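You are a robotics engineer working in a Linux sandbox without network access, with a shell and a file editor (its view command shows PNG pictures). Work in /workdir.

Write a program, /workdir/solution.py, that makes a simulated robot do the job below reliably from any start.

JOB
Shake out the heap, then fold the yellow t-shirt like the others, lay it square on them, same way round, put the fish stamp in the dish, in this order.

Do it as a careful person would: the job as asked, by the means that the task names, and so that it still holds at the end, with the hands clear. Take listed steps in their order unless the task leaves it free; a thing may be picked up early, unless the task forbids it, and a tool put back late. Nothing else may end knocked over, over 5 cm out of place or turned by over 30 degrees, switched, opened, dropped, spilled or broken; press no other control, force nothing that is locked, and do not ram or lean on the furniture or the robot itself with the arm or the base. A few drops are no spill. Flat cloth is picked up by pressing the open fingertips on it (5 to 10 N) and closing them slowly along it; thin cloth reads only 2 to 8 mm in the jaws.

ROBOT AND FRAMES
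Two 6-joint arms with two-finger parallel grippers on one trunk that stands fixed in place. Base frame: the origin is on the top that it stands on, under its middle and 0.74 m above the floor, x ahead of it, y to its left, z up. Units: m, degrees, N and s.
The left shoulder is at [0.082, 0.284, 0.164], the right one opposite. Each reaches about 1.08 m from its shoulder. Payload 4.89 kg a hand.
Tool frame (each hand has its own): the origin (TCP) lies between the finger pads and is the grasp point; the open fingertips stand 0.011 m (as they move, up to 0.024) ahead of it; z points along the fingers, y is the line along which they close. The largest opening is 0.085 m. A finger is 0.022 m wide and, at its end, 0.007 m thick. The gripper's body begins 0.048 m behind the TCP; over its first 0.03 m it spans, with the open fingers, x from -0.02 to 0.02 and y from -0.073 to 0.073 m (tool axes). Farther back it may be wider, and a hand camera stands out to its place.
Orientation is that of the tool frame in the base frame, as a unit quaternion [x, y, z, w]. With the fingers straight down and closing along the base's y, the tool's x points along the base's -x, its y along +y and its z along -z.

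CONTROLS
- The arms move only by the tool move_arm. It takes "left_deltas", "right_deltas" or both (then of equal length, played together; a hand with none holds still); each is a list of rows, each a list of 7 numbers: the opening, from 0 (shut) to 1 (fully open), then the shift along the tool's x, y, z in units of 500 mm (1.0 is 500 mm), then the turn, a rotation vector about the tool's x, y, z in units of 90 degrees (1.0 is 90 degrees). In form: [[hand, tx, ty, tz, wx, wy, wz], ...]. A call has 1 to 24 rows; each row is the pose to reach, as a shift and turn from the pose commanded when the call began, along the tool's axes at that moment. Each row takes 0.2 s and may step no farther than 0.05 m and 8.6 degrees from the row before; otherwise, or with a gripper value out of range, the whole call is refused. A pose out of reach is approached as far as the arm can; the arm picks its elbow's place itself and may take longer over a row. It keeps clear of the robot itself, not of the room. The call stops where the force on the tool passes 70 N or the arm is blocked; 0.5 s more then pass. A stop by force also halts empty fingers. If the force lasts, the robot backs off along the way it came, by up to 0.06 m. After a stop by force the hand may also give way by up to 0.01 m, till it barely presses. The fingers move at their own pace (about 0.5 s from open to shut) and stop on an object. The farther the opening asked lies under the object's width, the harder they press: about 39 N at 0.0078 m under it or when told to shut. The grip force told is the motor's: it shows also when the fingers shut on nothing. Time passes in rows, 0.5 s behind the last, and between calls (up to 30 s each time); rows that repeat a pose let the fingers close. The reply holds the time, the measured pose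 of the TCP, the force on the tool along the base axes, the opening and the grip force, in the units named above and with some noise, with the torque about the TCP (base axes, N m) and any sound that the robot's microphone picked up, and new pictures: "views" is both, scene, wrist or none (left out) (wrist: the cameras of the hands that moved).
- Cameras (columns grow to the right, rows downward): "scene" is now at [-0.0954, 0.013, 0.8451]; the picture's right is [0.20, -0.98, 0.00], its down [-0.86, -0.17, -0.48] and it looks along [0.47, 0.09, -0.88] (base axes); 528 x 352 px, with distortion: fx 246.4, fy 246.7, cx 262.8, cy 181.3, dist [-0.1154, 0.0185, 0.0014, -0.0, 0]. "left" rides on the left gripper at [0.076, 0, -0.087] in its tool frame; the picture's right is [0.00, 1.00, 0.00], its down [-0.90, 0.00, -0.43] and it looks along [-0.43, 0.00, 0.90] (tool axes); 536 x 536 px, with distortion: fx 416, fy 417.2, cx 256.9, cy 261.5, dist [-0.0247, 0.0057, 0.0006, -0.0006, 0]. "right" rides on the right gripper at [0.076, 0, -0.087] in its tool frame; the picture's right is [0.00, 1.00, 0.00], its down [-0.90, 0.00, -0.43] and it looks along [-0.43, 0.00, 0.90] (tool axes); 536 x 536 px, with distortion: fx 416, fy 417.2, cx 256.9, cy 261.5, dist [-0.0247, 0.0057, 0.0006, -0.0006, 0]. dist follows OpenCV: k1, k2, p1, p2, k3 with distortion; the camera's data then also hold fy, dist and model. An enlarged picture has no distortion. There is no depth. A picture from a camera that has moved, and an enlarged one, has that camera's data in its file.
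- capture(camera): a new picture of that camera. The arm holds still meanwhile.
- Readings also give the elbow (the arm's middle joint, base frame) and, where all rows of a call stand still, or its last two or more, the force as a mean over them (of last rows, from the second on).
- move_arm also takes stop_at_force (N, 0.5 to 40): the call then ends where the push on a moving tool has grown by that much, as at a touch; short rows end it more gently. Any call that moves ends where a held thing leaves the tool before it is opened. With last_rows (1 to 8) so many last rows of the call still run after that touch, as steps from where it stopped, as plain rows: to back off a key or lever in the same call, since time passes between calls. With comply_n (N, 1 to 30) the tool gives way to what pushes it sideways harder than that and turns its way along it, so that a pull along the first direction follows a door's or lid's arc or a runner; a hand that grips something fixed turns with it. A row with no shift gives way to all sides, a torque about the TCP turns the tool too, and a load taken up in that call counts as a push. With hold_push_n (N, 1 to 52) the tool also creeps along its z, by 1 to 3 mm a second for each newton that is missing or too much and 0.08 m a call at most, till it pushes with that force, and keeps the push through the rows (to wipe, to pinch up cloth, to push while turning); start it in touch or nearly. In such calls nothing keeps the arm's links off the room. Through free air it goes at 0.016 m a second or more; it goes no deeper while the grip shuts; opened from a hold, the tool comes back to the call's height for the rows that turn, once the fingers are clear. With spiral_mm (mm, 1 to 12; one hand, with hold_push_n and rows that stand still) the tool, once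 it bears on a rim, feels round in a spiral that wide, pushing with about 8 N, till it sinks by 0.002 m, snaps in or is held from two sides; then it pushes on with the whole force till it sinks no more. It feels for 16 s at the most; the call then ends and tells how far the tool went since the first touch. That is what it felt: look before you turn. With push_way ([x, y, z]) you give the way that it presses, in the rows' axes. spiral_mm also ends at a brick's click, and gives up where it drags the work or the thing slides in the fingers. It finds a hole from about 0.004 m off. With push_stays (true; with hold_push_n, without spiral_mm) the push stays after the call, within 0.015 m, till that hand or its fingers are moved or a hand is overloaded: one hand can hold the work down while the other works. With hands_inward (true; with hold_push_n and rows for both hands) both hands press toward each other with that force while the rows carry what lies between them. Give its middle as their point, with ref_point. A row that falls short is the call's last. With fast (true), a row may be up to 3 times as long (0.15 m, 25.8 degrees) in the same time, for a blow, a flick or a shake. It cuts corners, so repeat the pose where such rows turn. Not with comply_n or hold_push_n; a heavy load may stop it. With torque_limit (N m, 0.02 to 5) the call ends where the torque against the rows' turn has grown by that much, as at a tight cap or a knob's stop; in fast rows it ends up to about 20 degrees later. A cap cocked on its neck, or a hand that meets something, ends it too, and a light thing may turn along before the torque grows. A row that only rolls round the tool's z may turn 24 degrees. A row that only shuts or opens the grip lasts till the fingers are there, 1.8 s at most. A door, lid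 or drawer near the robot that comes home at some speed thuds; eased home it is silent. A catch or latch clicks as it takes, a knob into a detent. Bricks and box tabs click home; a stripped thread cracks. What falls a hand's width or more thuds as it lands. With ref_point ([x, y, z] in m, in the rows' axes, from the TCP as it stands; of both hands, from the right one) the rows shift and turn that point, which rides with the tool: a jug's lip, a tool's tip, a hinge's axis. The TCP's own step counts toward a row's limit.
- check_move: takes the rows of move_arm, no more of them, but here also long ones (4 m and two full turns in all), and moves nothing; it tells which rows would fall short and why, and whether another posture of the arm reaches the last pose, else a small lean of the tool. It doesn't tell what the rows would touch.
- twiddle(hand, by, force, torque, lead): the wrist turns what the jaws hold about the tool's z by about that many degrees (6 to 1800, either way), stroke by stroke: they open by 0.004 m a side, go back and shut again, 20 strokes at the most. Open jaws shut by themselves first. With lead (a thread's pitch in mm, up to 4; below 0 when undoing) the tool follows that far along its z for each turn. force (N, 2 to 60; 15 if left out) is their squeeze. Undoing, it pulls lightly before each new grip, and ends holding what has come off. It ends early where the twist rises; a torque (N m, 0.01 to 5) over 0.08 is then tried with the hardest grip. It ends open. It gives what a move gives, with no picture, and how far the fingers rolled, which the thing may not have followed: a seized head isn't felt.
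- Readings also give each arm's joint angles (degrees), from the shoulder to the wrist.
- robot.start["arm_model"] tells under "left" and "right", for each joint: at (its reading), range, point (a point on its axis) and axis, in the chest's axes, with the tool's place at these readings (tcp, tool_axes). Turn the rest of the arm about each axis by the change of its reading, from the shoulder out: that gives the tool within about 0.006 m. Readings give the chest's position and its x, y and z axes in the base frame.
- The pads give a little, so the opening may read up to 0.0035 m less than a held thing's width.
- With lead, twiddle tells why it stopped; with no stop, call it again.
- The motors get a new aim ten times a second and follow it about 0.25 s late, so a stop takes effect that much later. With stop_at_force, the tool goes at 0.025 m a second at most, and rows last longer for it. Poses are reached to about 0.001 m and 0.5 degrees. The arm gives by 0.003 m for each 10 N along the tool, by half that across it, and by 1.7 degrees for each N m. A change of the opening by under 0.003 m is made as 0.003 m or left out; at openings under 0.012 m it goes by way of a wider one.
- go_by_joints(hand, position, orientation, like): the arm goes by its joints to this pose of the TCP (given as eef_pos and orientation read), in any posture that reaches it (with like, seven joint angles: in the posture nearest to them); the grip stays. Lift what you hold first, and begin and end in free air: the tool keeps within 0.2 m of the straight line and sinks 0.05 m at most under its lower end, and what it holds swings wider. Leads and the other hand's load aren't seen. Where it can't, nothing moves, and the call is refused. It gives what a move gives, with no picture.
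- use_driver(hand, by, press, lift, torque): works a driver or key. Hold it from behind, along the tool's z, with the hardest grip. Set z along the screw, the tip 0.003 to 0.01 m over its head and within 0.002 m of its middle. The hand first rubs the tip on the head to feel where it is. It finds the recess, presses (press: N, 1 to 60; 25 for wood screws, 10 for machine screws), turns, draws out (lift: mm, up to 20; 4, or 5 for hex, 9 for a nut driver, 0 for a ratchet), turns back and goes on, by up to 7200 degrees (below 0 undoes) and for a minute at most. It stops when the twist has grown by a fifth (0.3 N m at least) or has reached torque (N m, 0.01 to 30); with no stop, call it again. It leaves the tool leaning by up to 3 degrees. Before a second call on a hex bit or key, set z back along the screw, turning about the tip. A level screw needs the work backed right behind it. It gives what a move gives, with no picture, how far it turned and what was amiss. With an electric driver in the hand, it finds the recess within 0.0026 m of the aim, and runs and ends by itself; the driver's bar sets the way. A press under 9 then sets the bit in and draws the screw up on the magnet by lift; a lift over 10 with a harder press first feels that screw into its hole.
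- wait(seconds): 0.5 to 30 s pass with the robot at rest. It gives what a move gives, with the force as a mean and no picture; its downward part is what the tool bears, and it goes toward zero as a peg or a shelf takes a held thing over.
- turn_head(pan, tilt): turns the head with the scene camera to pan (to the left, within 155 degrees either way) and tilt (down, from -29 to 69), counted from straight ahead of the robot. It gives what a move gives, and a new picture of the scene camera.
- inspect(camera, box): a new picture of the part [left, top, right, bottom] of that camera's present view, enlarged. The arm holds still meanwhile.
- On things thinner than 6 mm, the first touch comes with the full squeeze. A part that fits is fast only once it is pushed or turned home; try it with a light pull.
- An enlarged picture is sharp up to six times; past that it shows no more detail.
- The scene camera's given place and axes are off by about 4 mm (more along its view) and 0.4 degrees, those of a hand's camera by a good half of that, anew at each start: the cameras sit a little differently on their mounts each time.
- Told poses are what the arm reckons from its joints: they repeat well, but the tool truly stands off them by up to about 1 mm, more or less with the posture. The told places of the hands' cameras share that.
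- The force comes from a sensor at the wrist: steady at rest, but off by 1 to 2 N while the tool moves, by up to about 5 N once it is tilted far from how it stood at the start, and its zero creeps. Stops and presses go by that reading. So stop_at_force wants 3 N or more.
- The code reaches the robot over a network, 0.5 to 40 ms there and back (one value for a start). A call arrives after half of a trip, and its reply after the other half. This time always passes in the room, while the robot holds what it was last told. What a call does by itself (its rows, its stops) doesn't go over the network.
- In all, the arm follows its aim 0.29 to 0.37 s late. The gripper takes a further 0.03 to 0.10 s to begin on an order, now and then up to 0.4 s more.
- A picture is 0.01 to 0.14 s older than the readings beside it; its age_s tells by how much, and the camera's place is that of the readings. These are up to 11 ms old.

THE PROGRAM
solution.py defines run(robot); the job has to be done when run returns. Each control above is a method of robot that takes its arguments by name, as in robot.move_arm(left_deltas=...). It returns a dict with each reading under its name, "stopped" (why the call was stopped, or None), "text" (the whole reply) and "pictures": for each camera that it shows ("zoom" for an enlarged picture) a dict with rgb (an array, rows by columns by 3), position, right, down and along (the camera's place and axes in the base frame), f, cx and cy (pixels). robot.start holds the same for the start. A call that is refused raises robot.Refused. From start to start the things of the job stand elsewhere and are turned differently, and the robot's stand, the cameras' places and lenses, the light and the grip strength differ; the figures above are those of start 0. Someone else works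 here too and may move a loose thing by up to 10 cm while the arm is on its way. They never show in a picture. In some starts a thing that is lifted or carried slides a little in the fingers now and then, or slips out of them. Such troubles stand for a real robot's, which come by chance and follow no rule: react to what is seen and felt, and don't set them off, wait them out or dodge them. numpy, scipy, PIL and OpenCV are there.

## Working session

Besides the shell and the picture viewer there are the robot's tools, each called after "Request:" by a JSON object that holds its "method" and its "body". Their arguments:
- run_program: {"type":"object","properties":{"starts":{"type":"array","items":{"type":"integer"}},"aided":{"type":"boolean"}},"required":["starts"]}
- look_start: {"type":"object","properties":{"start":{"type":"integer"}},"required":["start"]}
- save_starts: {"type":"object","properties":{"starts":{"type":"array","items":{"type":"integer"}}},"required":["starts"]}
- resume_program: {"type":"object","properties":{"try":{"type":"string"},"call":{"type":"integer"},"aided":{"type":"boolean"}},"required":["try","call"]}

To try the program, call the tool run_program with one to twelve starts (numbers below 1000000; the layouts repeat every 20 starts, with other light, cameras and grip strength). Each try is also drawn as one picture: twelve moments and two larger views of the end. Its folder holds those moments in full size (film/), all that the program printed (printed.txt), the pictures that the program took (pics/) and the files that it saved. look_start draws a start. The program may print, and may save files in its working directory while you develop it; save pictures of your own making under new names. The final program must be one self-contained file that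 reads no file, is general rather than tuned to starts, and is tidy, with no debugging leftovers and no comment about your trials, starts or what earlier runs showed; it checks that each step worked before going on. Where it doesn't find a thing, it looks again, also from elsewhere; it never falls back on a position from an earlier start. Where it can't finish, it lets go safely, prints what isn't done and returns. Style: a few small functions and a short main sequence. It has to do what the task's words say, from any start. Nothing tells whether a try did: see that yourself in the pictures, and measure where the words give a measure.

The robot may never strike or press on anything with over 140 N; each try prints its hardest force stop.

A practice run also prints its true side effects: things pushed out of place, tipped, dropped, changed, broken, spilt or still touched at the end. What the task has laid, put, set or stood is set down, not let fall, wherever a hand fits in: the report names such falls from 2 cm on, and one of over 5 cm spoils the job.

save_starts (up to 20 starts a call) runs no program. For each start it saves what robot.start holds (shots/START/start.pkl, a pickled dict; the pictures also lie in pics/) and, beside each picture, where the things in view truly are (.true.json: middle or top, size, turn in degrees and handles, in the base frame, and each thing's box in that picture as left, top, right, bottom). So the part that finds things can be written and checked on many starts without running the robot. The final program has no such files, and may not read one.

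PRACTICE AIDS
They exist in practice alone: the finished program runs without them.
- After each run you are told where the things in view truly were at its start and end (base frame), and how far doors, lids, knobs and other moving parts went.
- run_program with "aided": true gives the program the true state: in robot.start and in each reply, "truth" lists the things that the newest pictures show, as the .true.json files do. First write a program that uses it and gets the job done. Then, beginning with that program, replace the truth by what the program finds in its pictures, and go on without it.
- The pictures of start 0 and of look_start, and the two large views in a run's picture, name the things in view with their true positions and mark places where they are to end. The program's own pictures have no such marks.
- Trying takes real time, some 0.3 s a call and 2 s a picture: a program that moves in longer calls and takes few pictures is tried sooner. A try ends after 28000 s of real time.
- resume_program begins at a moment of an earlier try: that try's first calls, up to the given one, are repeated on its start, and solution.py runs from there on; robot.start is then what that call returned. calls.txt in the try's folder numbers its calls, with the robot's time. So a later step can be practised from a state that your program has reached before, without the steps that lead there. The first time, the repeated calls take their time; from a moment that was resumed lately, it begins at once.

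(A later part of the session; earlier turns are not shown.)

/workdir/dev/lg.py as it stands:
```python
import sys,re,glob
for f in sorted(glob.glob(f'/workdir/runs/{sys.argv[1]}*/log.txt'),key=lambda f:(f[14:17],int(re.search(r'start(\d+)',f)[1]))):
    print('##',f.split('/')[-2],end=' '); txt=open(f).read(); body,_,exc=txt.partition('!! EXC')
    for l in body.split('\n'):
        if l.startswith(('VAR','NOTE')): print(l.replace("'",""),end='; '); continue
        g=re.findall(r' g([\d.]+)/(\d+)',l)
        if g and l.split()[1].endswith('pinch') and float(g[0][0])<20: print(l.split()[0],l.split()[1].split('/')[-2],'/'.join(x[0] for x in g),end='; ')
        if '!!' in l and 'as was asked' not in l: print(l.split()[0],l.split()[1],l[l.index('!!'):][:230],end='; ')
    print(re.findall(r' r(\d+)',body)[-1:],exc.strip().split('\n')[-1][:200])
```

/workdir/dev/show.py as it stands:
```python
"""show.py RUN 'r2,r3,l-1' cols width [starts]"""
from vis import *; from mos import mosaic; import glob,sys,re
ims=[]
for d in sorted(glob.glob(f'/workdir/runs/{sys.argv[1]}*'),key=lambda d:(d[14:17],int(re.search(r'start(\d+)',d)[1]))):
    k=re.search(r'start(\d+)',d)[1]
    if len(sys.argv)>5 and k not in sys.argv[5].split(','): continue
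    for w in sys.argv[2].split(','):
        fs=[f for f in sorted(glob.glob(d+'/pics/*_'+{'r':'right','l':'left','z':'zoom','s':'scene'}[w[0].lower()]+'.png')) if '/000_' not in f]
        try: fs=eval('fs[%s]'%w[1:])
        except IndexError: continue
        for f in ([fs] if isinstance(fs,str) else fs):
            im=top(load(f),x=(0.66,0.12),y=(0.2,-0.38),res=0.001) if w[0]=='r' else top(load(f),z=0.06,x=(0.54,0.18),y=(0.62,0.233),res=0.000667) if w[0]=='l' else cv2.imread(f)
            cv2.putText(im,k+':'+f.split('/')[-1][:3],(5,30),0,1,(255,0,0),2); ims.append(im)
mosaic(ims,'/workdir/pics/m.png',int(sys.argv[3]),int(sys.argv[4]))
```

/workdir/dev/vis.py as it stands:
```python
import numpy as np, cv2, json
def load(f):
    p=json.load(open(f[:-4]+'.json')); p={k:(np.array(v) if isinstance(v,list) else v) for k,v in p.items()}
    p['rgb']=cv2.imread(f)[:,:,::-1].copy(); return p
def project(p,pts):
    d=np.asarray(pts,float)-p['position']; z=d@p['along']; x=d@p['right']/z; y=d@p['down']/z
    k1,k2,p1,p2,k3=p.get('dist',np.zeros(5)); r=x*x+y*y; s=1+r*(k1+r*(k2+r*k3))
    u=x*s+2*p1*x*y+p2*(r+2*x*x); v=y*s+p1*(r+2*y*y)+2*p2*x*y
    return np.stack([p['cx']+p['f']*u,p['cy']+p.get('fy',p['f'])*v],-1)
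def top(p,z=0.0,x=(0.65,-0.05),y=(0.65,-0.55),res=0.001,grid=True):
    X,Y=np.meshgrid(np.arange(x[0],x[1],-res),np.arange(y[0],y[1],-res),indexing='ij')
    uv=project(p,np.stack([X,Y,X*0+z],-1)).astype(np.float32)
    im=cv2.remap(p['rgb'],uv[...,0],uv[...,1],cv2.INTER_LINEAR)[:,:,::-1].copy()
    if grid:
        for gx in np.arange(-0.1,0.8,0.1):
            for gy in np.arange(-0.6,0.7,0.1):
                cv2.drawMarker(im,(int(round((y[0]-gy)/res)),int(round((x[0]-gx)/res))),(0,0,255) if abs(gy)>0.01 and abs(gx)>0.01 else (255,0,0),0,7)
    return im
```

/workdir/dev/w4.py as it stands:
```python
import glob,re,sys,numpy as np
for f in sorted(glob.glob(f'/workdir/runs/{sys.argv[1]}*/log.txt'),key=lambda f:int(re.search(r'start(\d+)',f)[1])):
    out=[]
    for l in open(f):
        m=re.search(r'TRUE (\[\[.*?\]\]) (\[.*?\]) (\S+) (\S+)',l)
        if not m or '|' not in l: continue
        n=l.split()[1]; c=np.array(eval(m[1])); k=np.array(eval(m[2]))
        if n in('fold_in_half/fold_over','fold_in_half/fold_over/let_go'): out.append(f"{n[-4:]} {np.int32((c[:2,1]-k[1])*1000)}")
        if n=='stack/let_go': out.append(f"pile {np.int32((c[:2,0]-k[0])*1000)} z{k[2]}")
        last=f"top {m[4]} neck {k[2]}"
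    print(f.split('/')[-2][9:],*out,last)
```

Request:
{"method": "run_program", "body": {"starts": [8,9,10,11,12,13,14,15,16,17,18,19], "aided": true}}

```text
start 8: the program ran to its end; ended at 174 s after 68 calls; force stops 0; side effects: none; picture: runs/024_start8/film.png
truly, at the start (base frame, m): yellow t-shirt middle [0.433, -0.096, 0.032], its own corners (two of the hem, then the upper outer ends) [[0.354, -0.1, 0.001], [0.426, -0.091, 0.001], [0.482, -0.194, 0.001], [0.378, -0.019, 0.001]], the middle of its top edge [0.517, -0.118, 0.005], 21% lying open; fish stamp middle [0.308, 0.229, 0.023], turned 89.0 degrees; dish top [0.448, 0.227, 0.013], turned 89.0 degrees; folded yellow t-shirt middle [0.406, 0.432, 0.04], turned 90.0 degrees; folded yellow t-shirt middle [0.396, 0.429, 0.019], turned 88.0 degrees; dish middle [0.448, 0.227, 0.017], turned 89.0 degrees; shirt board middle [0.4, 0.363, 0.005], turned 89.0 degrees
truly, at the end (base frame, m): yellow t-shirt middle [0.39, 0.442, 0.063], its own corners (two of the hem, then the upper outer ends) [[0.316, 0.384, 0.059], [0.316, 0.457, 0.059], [0.378, 0.476, 0.06], [0.373, 0.421, 0.064]], the middle of its top edge [0.285, 0.41, 0.042], 28% lying open; fish stamp middle [0.308, 0.229, 0.023], turned 89.0 degrees; dish top [0.448, 0.227, 0.013], turned 89.0 degrees; folded yellow t-shirt middle [0.406, 0.432, 0.04], turned 90.0 degrees; folded yellow t-shirt middle [0.396, 0.429, 0.019], turned 88.0 degrees; shirt board middle [0.4, 0.363, 0.005], turned 89.0 degrees; dish middle [0.448, 0.227, 0.017], turned 89.0 degrees

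start 9: the program ran to its end; ended at 147 s after 58 calls; force stops 0; side effects: none; picture: runs/024_start9/film.png
truly, at the start (base frame, m): yellow t-shirt middle [0.427, -0.114, 0.032], its own corners (two of the hem, then the upper outer ends) [[0.506, -0.11, 0.001], [0.434, -0.119, 0.001], [0.378, -0.016, 0.001], [0.482, -0.191, 0.001]], the middle of its top edge [0.343, -0.092, 0.005], 20% lying open; fish stamp middle [0.265, 0.252, 0.023], turned 82.0 degrees; dish top [0.404, 0.232, 0.013], turned 82.0 degrees; dish middle [0.404, 0.232, 0.017], turned 82.0 degrees; shirt board middle [0.373, 0.373, 0.005], turned 82.0 degrees; folded yellow t-shirt middle [0.388, 0.441, 0.04], turned 83.0 degrees; folded yellow t-shirt middle [0.378, 0.445, 0.019], turned 81.0 degrees
truly, at the end (base frame, m): yellow t-shirt middle [0.366, -0.164, 0.012], its own corners (two of the hem, then the upper outer ends) [[0.328, -0.242, 0.008], [0.42, -0.253, 0.012], [0.417, -0.188, 0.018], [0.379, -0.189, 0.019]], the middle of its top edge [0.372, -0.281, 0.002], 30% lying open; fish stamp middle [0.265, 0.252, 0.023], turned 82.0 degrees; dish top [0.404, 0.232, 0.013], turned 82.0 degrees

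start 10: the program ran to its end; ended at 170 s after 68 calls; force stops 0; side effects: none; picture: runs/024_start10/film.png
truly, at the start (base frame, m): yellow t-shirt middle [0.433, -0.096, 0.032], its own corners (two of the hem, then the upper outer ends) [[0.354, -0.1, 0.001], [0.426, -0.091, 0.001], [0.482, -0.194, 0.001], [0.378, -0.019, 0.001]], the middle of its top edge [0.517, -0.118, 0.005], 21% lying open; fish stamp middle [0.267, 0.206, 0.023], turned 91.0 degrees; dish top [0.407, 0.209, 0.013], turned 91.0 degrees; dish middle [0.407, 0.209, 0.017], turned 91.0 degrees; folded yellow t-shirt middle [0.358, 0.413, 0.04], turned 93.0 degrees; shirt board middle [0.354, 0.343, 0.005], turned 91.0 degrees; folded yellow t-shirt middle [0.347, 0.408, 0.019], turned 90.0 degrees
truly, at the end (base frame, m): yellow t-shirt middle [0.35, 0.419, 0.063], its own corners (two of the hem, then the upper outer ends) [[0.268, 0.363, 0.059], [0.268, 0.439, 0.066], [0.341, 0.452, 0.068], [0.337, 0.429, 0.059]], the middle of its top edge [0.242, 0.395, 0.048], 29% lying open; fish stamp middle [0.267, 0.206, 0.023], turned 91.0 degrees; dish top [0.407, 0.209, 0.013], turned 91.0 degrees; folded yellow t-shirt middle [0.358, 0.413, 0.04], turned 93.0 degrees; folded yellow t-shirt middle [0.347, 0.408, 0.019], turned 90.0 degrees; shirt board middle [0.354, 0.343, 0.005], turned 91.0 degrees; dish middle [0.407, 0.209, 0.017], turned 91.0 degrees

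start 11: the program ran to its end; ended at 168 s after 66 calls; force stops 0; side effects: none; picture: runs/024_start11/film.png
truly, at the start (base frame, m): yellow t-shirt middle [0.433, -0.096, 0.032], its own corners (two of the hem, then the upper outer ends) [[0.354, -0.1, 0.001], [0.426, -0.091, 0.001], [0.482, -0.194, 0.001], [0.378, -0.019, 0.001]], the middle of its top edge [0.517, -0.118, 0.005], 21% lying open; fish stamp middle [0.265, 0.202, 0.023], turned 93.0 degrees; dish top [0.405, 0.209, 0.013], turned 93.0 degrees; dish middle [0.405, 0.209, 0.017], turned 93.0 degrees; folded yellow t-shirt middle [0.35, 0.411, 0.04], turned 94.0 degrees; shirt board middle [0.348, 0.342, 0.005], turned 93.0 degrees; folded yellow t-shirt middle [0.338, 0.405, 0.019], turned 92.0 degrees
truly, at the end (base frame, m): yellow t-shirt middle [0.403, 0.373, 0.051], its own corners (two of the hem, then the upper outer ends) [[0.588, 0.246, 0.021], [0.497, 0.256, 0.034], [0.339, 0.471, 0.055], [0.361, 0.355, 0.057]], the middle of its top edge [0.252, 0.414, 0.053], 35% lying open; fish stamp middle [0.265, 0.202, 0.023], turned 93.0 degrees; dish top [0.405, 0.209, 0.013], turned 93.0 degrees; folded yellow t-shirt middle [0.35, 0.411, 0.04], turned 94.0 degrees; folded yellow t-shirt middle [0.338, 0.405, 0.019], turned 92.0 degrees; shirt board middle [0.348, 0.342, 0.005], turned 93.0 degrees; dish middle [0.405, 0.209, 0.017], turned 93.0 degrees

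start 12: the program ran to its end; ended at 179 s after 73 calls; force stops 0; side effects: none; picture: runs/024_start12/film.png
truly, at the start (base frame, m): yellow t-shirt middle [0.433, -0.096, 0.032], its own corners (two of the hem, then the upper outer ends) [[0.354, -0.1, 0.001], [0.426, -0.091, 0.001], [0.482, -0.194, 0.001], [0.378, -0.019, 0.001]], the middle of its top edge [0.517, -0.118, 0.005], 21% lying open; fish stamp middle [0.305, 0.204, 0.023], turned 100.0 degrees; dish top [0.443, 0.227, 0.013], turned 100.0 degrees; dish middle [0.443, 0.227, 0.017], turned 100.0 degrees; folded yellow t-shirt middle [0.364, 0.421, 0.04], turned 101.0 degrees; shirt board middle [0.371, 0.352, 0.005], turned 100.0 degrees; folded yellow t-shirt middle [0.354, 0.409, 0.019], turned 98.0 degrees
truly, at the end (base frame, m): yellow t-shirt middle [0.38, 0.455, 0.065], its own corners (two of the hem, then the upper outer ends) [[0.348, 0.455, 0.052], [0.284, 0.443, 0.061], [0.36, 0.476, 0.07], [0.421, 0.405, 0.07]], the middle of its top edge [0.279, 0.416, 0.057], 27% lying open; fish stamp middle [0.305, 0.204, 0.023], turned 100.0 degrees; dish top [0.443, 0.227, 0.013], turned 100.0 degrees; folded yellow t-shirt middle [0.364, 0.421, 0.04], turned 101.0 degrees; folded yellow t-shirt middle [0.354, 0.409, 0.019], turned 98.0 degrees; shirt board middle [0.371, 0.352, 0.005], turned 100.0 degrees; dish middle [0.443, 0.227, 0.017], turned 100.0 degrees

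start 13: the program ran to its end; ended at 162 s after 67 calls; force stops 0; side effects: none; picture: runs/024_start13/film.png
truly, at the start (base frame, m): yellow t-shirt middle [0.433, -0.096, 0.032], its own corners (two of the hem, then the upper outer ends) [[0.354, -0.1, 0.001], [0.426, -0.091, 0.001], [0.482, -0.194, 0.001], [0.378, -0.019, 0.001]], the middle of its top edge [0.517, -0.118, 0.005], 21% lying open; fish stamp middle [0.265, 0.221, 0.023], turned 87.0 degrees; dish top [0.404, 0.213, 0.013], turned 87.0 degrees; folded yellow t-shirt middle [0.372, 0.42, 0.04], turned 88.0 degrees; dish middle [0.404, 0.213, 0.017], turned 87.0 degrees; folded yellow t-shirt middle [0.362, 0.419, 0.019], turned 85.0 degrees; shirt board middle [0.363, 0.35, 0.005], turned 87.0 degrees
truly, at the end (base frame, m): yellow t-shirt middle [0.358, 0.429, 0.064], its own corners (two of the hem, then the upper outer ends) [[0.281, 0.38, 0.062], [0.28, 0.481, 0.056], [0.331, 0.464, 0.065], [0.345, 0.42, 0.072]], the middle of its top edge [0.251, 0.409, 0.043], 28% lying open; fish stamp middle [0.265, 0.221, 0.023], turned 87.0 degrees; dish top [0.397, 0.217, 0.013], turned 99.0 degrees; folded yellow t-shirt middle [0.372, 0.42, 0.04], turned 88.0 degrees; folded yellow t-shirt middle [0.362, 0.419, 0.019], turned 85.0 degrees; shirt board middle [0.363, 0.35, 0.005], turned 87.0 degrees; dish middle [0.397, 0.217, 0.017], turned 99.0 degrees

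start 14: the program ran to its end; ended at 181 s after 70 calls; force stops 0; side effects: none; picture: runs/024_start14/film.png
truly, at the start (base frame, m): yellow t-shirt middle [0.433, -0.096, 0.032], its own corners (two of the hem, then the upper outer ends) [[0.354, -0.1, 0.001], [0.426, -0.091, 0.001], [0.482, -0.194, 0.001], [0.378, -0.019, 0.001]], the middle of its top edge [0.517, -0.118, 0.005], 21% lying open; fish stamp middle [0.221, 0.22, 0.023], turned 83.0 degrees; dish top [0.36, 0.204, 0.013], turned 83.0 degrees; folded yellow t-shirt middle [0.339, 0.412, 0.04], turned 85.0 degrees; dish middle [0.36, 0.204, 0.017], turned 83.0 degrees; shirt board middle [0.326, 0.343, 0.005], turned 83.0 degrees; folded yellow t-shirt middle [0.329, 0.414, 0.019], turned 82.0 degrees
truly, at the end (base frame, m): yellow t-shirt middle [0.329, 0.422, 0.063], its own corners (two of the hem, then the upper outer ends) [[0.254, 0.376, 0.059], [0.251, 0.438, 0.06], [0.32, 0.447, 0.064], [0.306, 0.422, 0.059]], the middle of its top edge [0.261, 0.397, 0.088], 26% lying open; fish stamp middle [0.221, 0.22, 0.023], turned 83.0 degrees; dish top [0.36, 0.204, 0.013], turned 83.0 degrees; folded yellow t-shirt middle [0.339, 0.412, 0.04], turned 85.0 degrees; folded yellow t-shirt middle [0.329, 0.414, 0.019], turned 82.0 degrees; shirt board middle [0.326, 0.343, 0.005], turned 83.0 degrees; dish middle [0.36, 0.204, 0.017], turned 83.0 degrees

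start 15: the program ran to its end; ended at 148 s after 59 calls; force stops 0; side effects: none; picture: runs/024_start15/film.png
truly, at the start (base frame, m): yellow t-shirt middle [0.433, -0.096, 0.032], its own corners (two of the hem, then the upper outer ends) [[0.354, -0.1, 0.001], [0.426, -0.091, 0.001], [0.482, -0.194, 0.001], [0.378, -0.019, 0.001]], the middle of its top edge [0.517, -0.118, 0.005], 21% lying open; fish stamp middle [0.284, 0.228, 0.023], turned 96.0 degrees; dish top [0.423, 0.242, 0.013], turned 96.0 degrees; dish middle [0.423, 0.242, 0.017], turned 96.0 degrees; folded yellow t-shirt middle [0.357, 0.441, 0.04], turned 97.0 degrees; shirt board middle [0.36, 0.371, 0.005], turned 96.0 degrees; folded yellow t-shirt middle [0.346, 0.431, 0.019], turned 95.0 degrees
truly, at the end (base frame, m): yellow t-shirt middle [0.364, -0.158, 0.013], its own corners (two of the hem, then the upper outer ends) [[0.327, -0.243, 0.007], [0.387, -0.241, 0.009], [0.406, -0.173, 0.012], [0.354, -0.166, 0.02]], the middle of its top edge [0.368, -0.272, 0.002], 29% lying open; fish stamp middle [0.284, 0.228, 0.023], turned 96.0 degrees; dish top [0.423, 0.242, 0.013], turned 96.0 degrees

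start 16: the program ran to its end; ended at 186 s after 71 calls; force stops 0; side effects: none; picture: runs/024_start16/film.png
truly, at the start (base frame, m): yellow t-shirt middle [0.427, -0.114, 0.032], its own corners (two of the hem, then the upper outer ends) [[0.506, -0.11, 0.001], [0.434, -0.119, 0.001], [0.378, -0.016, 0.001], [0.482, -0.191, 0.001]], the middle of its top edge [0.343, -0.092, 0.005], 20% lying open; fish stamp middle [0.26, 0.244, 0.023], turned 86.0 degrees; dish top [0.4, 0.234, 0.013], turned 86.0 degrees; dish middle [0.4, 0.234, 0.017], turned 86.0 degrees; shirt board middle [0.36, 0.372, 0.005], turned 86.0 degrees; folded yellow t-shirt middle [0.37, 0.442, 0.04], turned 87.0 degrees
truly, at the end (base frame, m): yellow t-shirt middle [0.423, 0.388, 0.05], its own corners (two of the hem, then the upper outer ends) [[0.461, 0.207, 0.022], [0.498, 0.26, 0.016], [0.369, 0.504, 0.057], [0.38, 0.387, 0.06]], the middle of its top edge [0.281, 0.46, 0.052], 33% lying open; fish stamp middle [0.26, 0.244, 0.023], turned 86.0 degrees; dish top [0.4, 0.234, 0.013], turned 86.0 degrees; folded yellow t-shirt middle [0.37, 0.442, 0.04], turned 87.0 degrees; folded yellow t-shirt middle [0.36, 0.441, 0.019], turned 85.0 degrees; shirt board middle [0.36, 0.372, 0.005], turned 86.0 degrees; dish middle [0.4, 0.234, 0.017], turned 86.0 degrees

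start 17: the program ran to its end; ended at 167 s after 67 calls; force stops 0; side effects: none; picture: runs/024_start17/film.png
truly, at the start (base frame, m): yellow t-shirt middle [0.427, -0.114, 0.032], its own corners (two of the hem, then the upper outer ends) [[0.506, -0.11, 0.001], [0.434, -0.119, 0.001], [0.378, -0.016, 0.001], [0.482, -0.191, 0.001]], the middle of its top edge [0.343, -0.092, 0.005], 20% lying open; fish stamp middle [0.237, 0.259, 0.023], turned 79.0 degrees; dish top [0.375, 0.232, 0.013], turned 79.0 degrees; dish middle [0.375, 0.232, 0.017], turned 79.0 degrees; folded yellow t-shirt middle [0.37, 0.442, 0.04], turned 80.0 degrees; shirt board middle [0.351, 0.374, 0.005], turned 79.0 degrees
truly, at the end (base frame, m): yellow t-shirt middle [0.389, 0.438, 0.063], its own corners (two of the hem, then the upper outer ends) [[0.338, 0.422, 0.059], [0.321, 0.496, 0.057], [0.352, 0.486, 0.061], [0.344, 0.446, 0.066]], the middle of its top edge [0.281, 0.47, 0.052], 29% lying open; fish stamp middle [0.237, 0.259, 0.023], turned 79.0 degrees; dish top [0.375, 0.232, 0.013], turned 79.0 degrees; folded yellow t-shirt middle [0.37, 0.442, 0.04], turned 80.0 degrees; folded yellow t-shirt middle [0.36, 0.444, 0.019], turned 78.0 degrees; shirt board middle [0.351, 0.374, 0.005], turned 79.0 degrees; dish middle [0.375, 0.232, 0.017], turned 79.0 degrees

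start 18: the program ran to its end; ended at 158 s after 63 calls; force stops 0; side effects: none; picture: runs/024_start18/film.png
truly, at the start (base frame, m): yellow t-shirt middle [0.427, -0.114, 0.032], its own corners (two of the hem, then the upper outer ends) [[0.506, -0.11, 0.001], [0.434, -0.119, 0.001], [0.378, -0.016, 0.001], [0.482, -0.191, 0.001]], the middle of its top edge [0.343, -0.092, 0.005], 20% lying open; fish stamp middle [0.211, 0.255, 0.023], turned 76.0 degrees; dish top [0.347, 0.221, 0.013], turned 76.0 degrees; dish middle [0.347, 0.221, 0.017], turned 76.0 degrees; folded yellow t-shirt middle [0.353, 0.43, 0.04], turned 77.0 degrees; shirt board middle [0.331, 0.364, 0.005], turned 76.0 degrees; folded yellow t-shirt middle [0.344, 0.431, 0.019], turned 74.0 degrees
truly, at the end (base frame, m): yellow t-shirt middle [0.361, 0.437, 0.062], its own corners (two of the hem, then the upper outer ends) [[0.262, 0.404, 0.06], [0.27, 0.479, 0.059], [0.336, 0.501, 0.062], [0.343, 0.464, 0.061]], the middle of its top edge [0.257, 0.443, 0.055], 27% lying open; fish stamp middle [0.211, 0.255, 0.023], turned 76.0 degrees; dish top [0.347, 0.221, 0.013], turned 76.0 degrees; folded yellow t-shirt middle [0.353, 0.43, 0.04], turned 77.0 degrees; folded yellow t-shirt middle [0.344, 0.431, 0.019], turned 74.0 degrees; shirt board middle [0.331, 0.364, 0.005], turned 76.0 degrees; dish middle [0.347, 0.221, 0.017], turned 76.0 degrees

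start 19: the program ran to its end; ended at 146 s after 60 calls; force stops 0; side effects: none; picture: runs/024_start19/film.png
truly, at the start (base frame, m): yellow t-shirt middle [0.433, -0.096, 0.032], its own corners (two of the hem, then the upper outer ends) [[0.354, -0.1, 0.001], [0.426, -0.091, 0.001], [0.482, -0.194, 0.001], [0.378, -0.019, 0.001]], the middle of its top edge [0.517, -0.118, 0.005], 21% lying open; fish stamp middle [0.276, 0.198, 0.023], turned 98.0 degrees; dish top [0.414, 0.218, 0.013], turned 98.0 degrees; dish middle [0.414, 0.218, 0.017], turned 98.0 degrees; folded yellow t-shirt middle [0.341, 0.414, 0.04], turned 99.0 degrees; folded yellow t-shirt middle [0.33, 0.402, 0.019], turned 97.0 degrees; shirt board middle [0.346, 0.344, 0.005], turned 98.0 degrees
truly, at the end (base frame, m): yellow t-shirt middle [0.333, 0.433, 0.063], its own corners (two of the hem, then the upper outer ends) [[0.258, 0.36, 0.067], [0.234, 0.412, 0.061], [0.298, 0.462, 0.063], [0.324, 0.434, 0.059]], the middle of its top edge [0.243, 0.384, 0.057], 26% lying open; fish stamp middle [0.276, 0.198, 0.023], turned 98.0 degrees; dish top [0.414, 0.218, 0.013], turned 98.0 degrees; folded yellow t-shirt middle [0.341, 0.414, 0.04], turned 99.0 degrees; folded yellow t-shirt middle [0.33, 0.402, 0.019], turned 97.0 degrees; shirt board middle [0.346, 0.344, 0.005], turned 98.0 degrees; dish middle [0.414, 0.218, 0.017], turned 98.0 degrees
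```

```bash
cd /workdir; python3 dev/lg.py 024 | sed 's/fold_in_half/h/g; s/NOTE //g; s/[0-9]* \(spread\|lay_flat\|fold_side\) [^;]*; //g'; python3 dev/w4.py 024; python3 dev/show.py 024 'l3' 4 350
```

```text
## 024_start8 VAR 8 {BITE: 0.068}; [0.437 0.322 0.322]; [0.438 0.256 0.25 ]; [0.44  0.188 0.18  0.195]; 49 h 3.2/1.7; 53 h 8.4/6.7; lift 0.0081 0.0061; end 0.0075 0.0061; ['1990'] 
## 024_start9 VAR 9 {BITE: 0.052}; [0.437 0.312 0.308]; [0.439 0.256 0.25 ]; [0.438 0.204 0.194 0.208]; 44 h 1.9/1.9; 48 h 6.0/7.2; 49 h 4.8/3.6; 50 h 4.1/3.1; 51 h 4.1/25.2; 52 h 4.1/59.3; 53 h 4.1/1.9; 54 h 4.1/25.9; 55 h 4.1/70.1; 56 h 4.1/1.9; 57 h 4.1/25.9; ! Starting the shirt again: the cloth does not come into the fingers.; ['1838'] <run_path>.Failed: the shirt is not folded
## 024_start10 VAR 10 {BITE: 0.06}; [0.438 0.32  0.318]; [0.435 0.262 0.254]; [0.434 0.194 0.184 0.202]; 47 h 5.0/4.3; 48 h 4.7/3.6; 49 h 4.7/2.2; 53 h 7.9/7.6; lift 0.0076 0.0065; end 0.0068 0.005; ['1961'] 
## 024_start11 VAR 11 {BITE: 0.068}; [0.434 0.32  0.318]; [0.432 0.254 0.25 ]; [0.434 0.186 0.18  0.192]; 45 h 5.9/2.2; 46 h 4.4/2.2; 47 h 2.2/2.2; 51 h 6.7/4.8; lift 0.0059 0.0037; end 0.0044 0.0037; ['1867'] 
## 024_start12 VAR 12 {BITE: 0.052}; [0.438 0.318 0.316]; [0.435 0.25  0.242]; [0.434 0.186 0.178 0.196]; 45 h 6.5/2.9; 46 h 3.2/2.9; 47 h 3.2/2.9; 51 h 6.8/8.3; 52 h 6.8/5.0; 53 h 6.8/2.2; 54 h 6.8/25.6; 55 h 6.8/59.8; 56 h 6.8/3.6; 57 h 6.8/4.3; 58 h 6.8/4.3; lift 0.0065 0.0022; end 0.0058 0.0022; ['2006'] 
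## 024_start13 VAR 13 {BITE: 0.06}; [0.439 0.318 0.314]; [0.436 0.254 0.25 ]; [0.432 0.19  0.182 0.195]; 45 h 0.0/2.9; 48 h 1.5/2.9; 52 h 6.8/8.0; lift 0.0065 0.0072; end 0.0061 0.0068; ['1828'] 
## 024_start14 VAR 14 {BITE: 0.068}; [0.439 0.322 0.322]; [0.44  0.258 0.25 ]; [0.435 0.188 0.182 0.201]; 49 h 6.3/7.3; 50 h 5.0/5.3; 51 h 4.3/3.3; 55 h 8.3/8.9; lift 0.0079 0.0079; end 0.0073 0.0076; ['2014'] 
## 024_start15 VAR 15 {BITE: 0.052}; [0.442 0.326 0.326]; [0.441 0.252 0.246]; [0.441 0.184 0.178 0.195]; 43 h 6.0/2.0; 44 h 4.0/2.0; 45 h 2.4/2.0; 49 h 8.8/6.4; 50 h 6.4/2.4; 51 h 6.0/2.0; 52 h 6.0/25.2; 53 h 6.0/59.2; 54 h 6.0/2.0; 55 h 6.0/26.0; 56 h 6.0/70.0; 57 h 6.0/2.0; 58 h 6.0/26.0; ! Starting the shirt again: the cloth does not come into the fingers.; ['1782'] <run_path>.Failed: the shirt is not folded
## 024_start16 VAR 16 {BITE: 0.06}; [0.441 0.316 0.31 ]; [0.439 0.268 0.262]; [0.437 0.207 0.198 0.211]; 50 h 2.9/7.7; 51 h 2.9/3.2; 52 h 2.9/3.2; 56 h 6.4/4.0; lift 0.0048 0.0035; end 0.004 0.0035; ['1952'] 
## 024_start17 VAR 17 {BITE: 0.068}; [0.439 0.312 0.312]; [0.442 0.258 0.26 ]; [0.439 0.19  0.182 0.197]; 46 h 2.4/2.0; 50 h 6.8/8.4; 51 h 5.6/6.4; 52 h 4.4/5.2; lift 0.004 0.0052; end 0.0036 0.0044; ['1866'] 
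## 024_start18 VAR 18 {BITE: 0.052}; [0.439 0.316 0.312]; [0.439 0.258 0.256]; [0.436 0.194 0.185 0.2  ]; 44 h 2.3/2.9; 48 h 6.7/7.2; lift 0.0067 0.0055; end 0.0061 0.0052; ['1790'] 
## 024_start19 VAR 19 {BITE: 0.06}; [0.441 0.324 0.324]; [0.439 0.25  0.246]; [0.441 0.184 0.179 0.189]; 41 h 3.3/2.9; 45 h 7.7/6.8; lift 0.0073 0.0044; end 0.0064 0.0035; ['1853'] 
8 over [54 55] pile [-29 -29] z0.078 top 0.092 neck 0.042
9 over [44 43] top 0.038 neck 0.002
10 over [45 45] pile [-35 -36] z0.085 top 0.082 neck 0.048
11 over [56 55] pile [336 246] z0.052 top 0.084 neck 0.053
12 over [31 38] pile [ 39 -22] z0.084 top 0.101 neck 0.057
13 over [39 69] pile [30 29] z0.043 top 0.096 neck 0.043
14 over [50 60] pile [-35 -37] z0.075 top 0.111 neck 0.088
15 over [38 31] top 0.035 neck 0.002
16 over [43 48] pile [180 216] z0.052 top 0.085 neck 0.052
17 over [72 46] pile [56 39] z0.052 top 0.087 neck 0.052
18 over [26 30] pile [ 1 12] z0.059 top 0.089 neck 0.055
19 over [32 34] pile [15 -8] z0.058 top 0.093 neck 0.057
```

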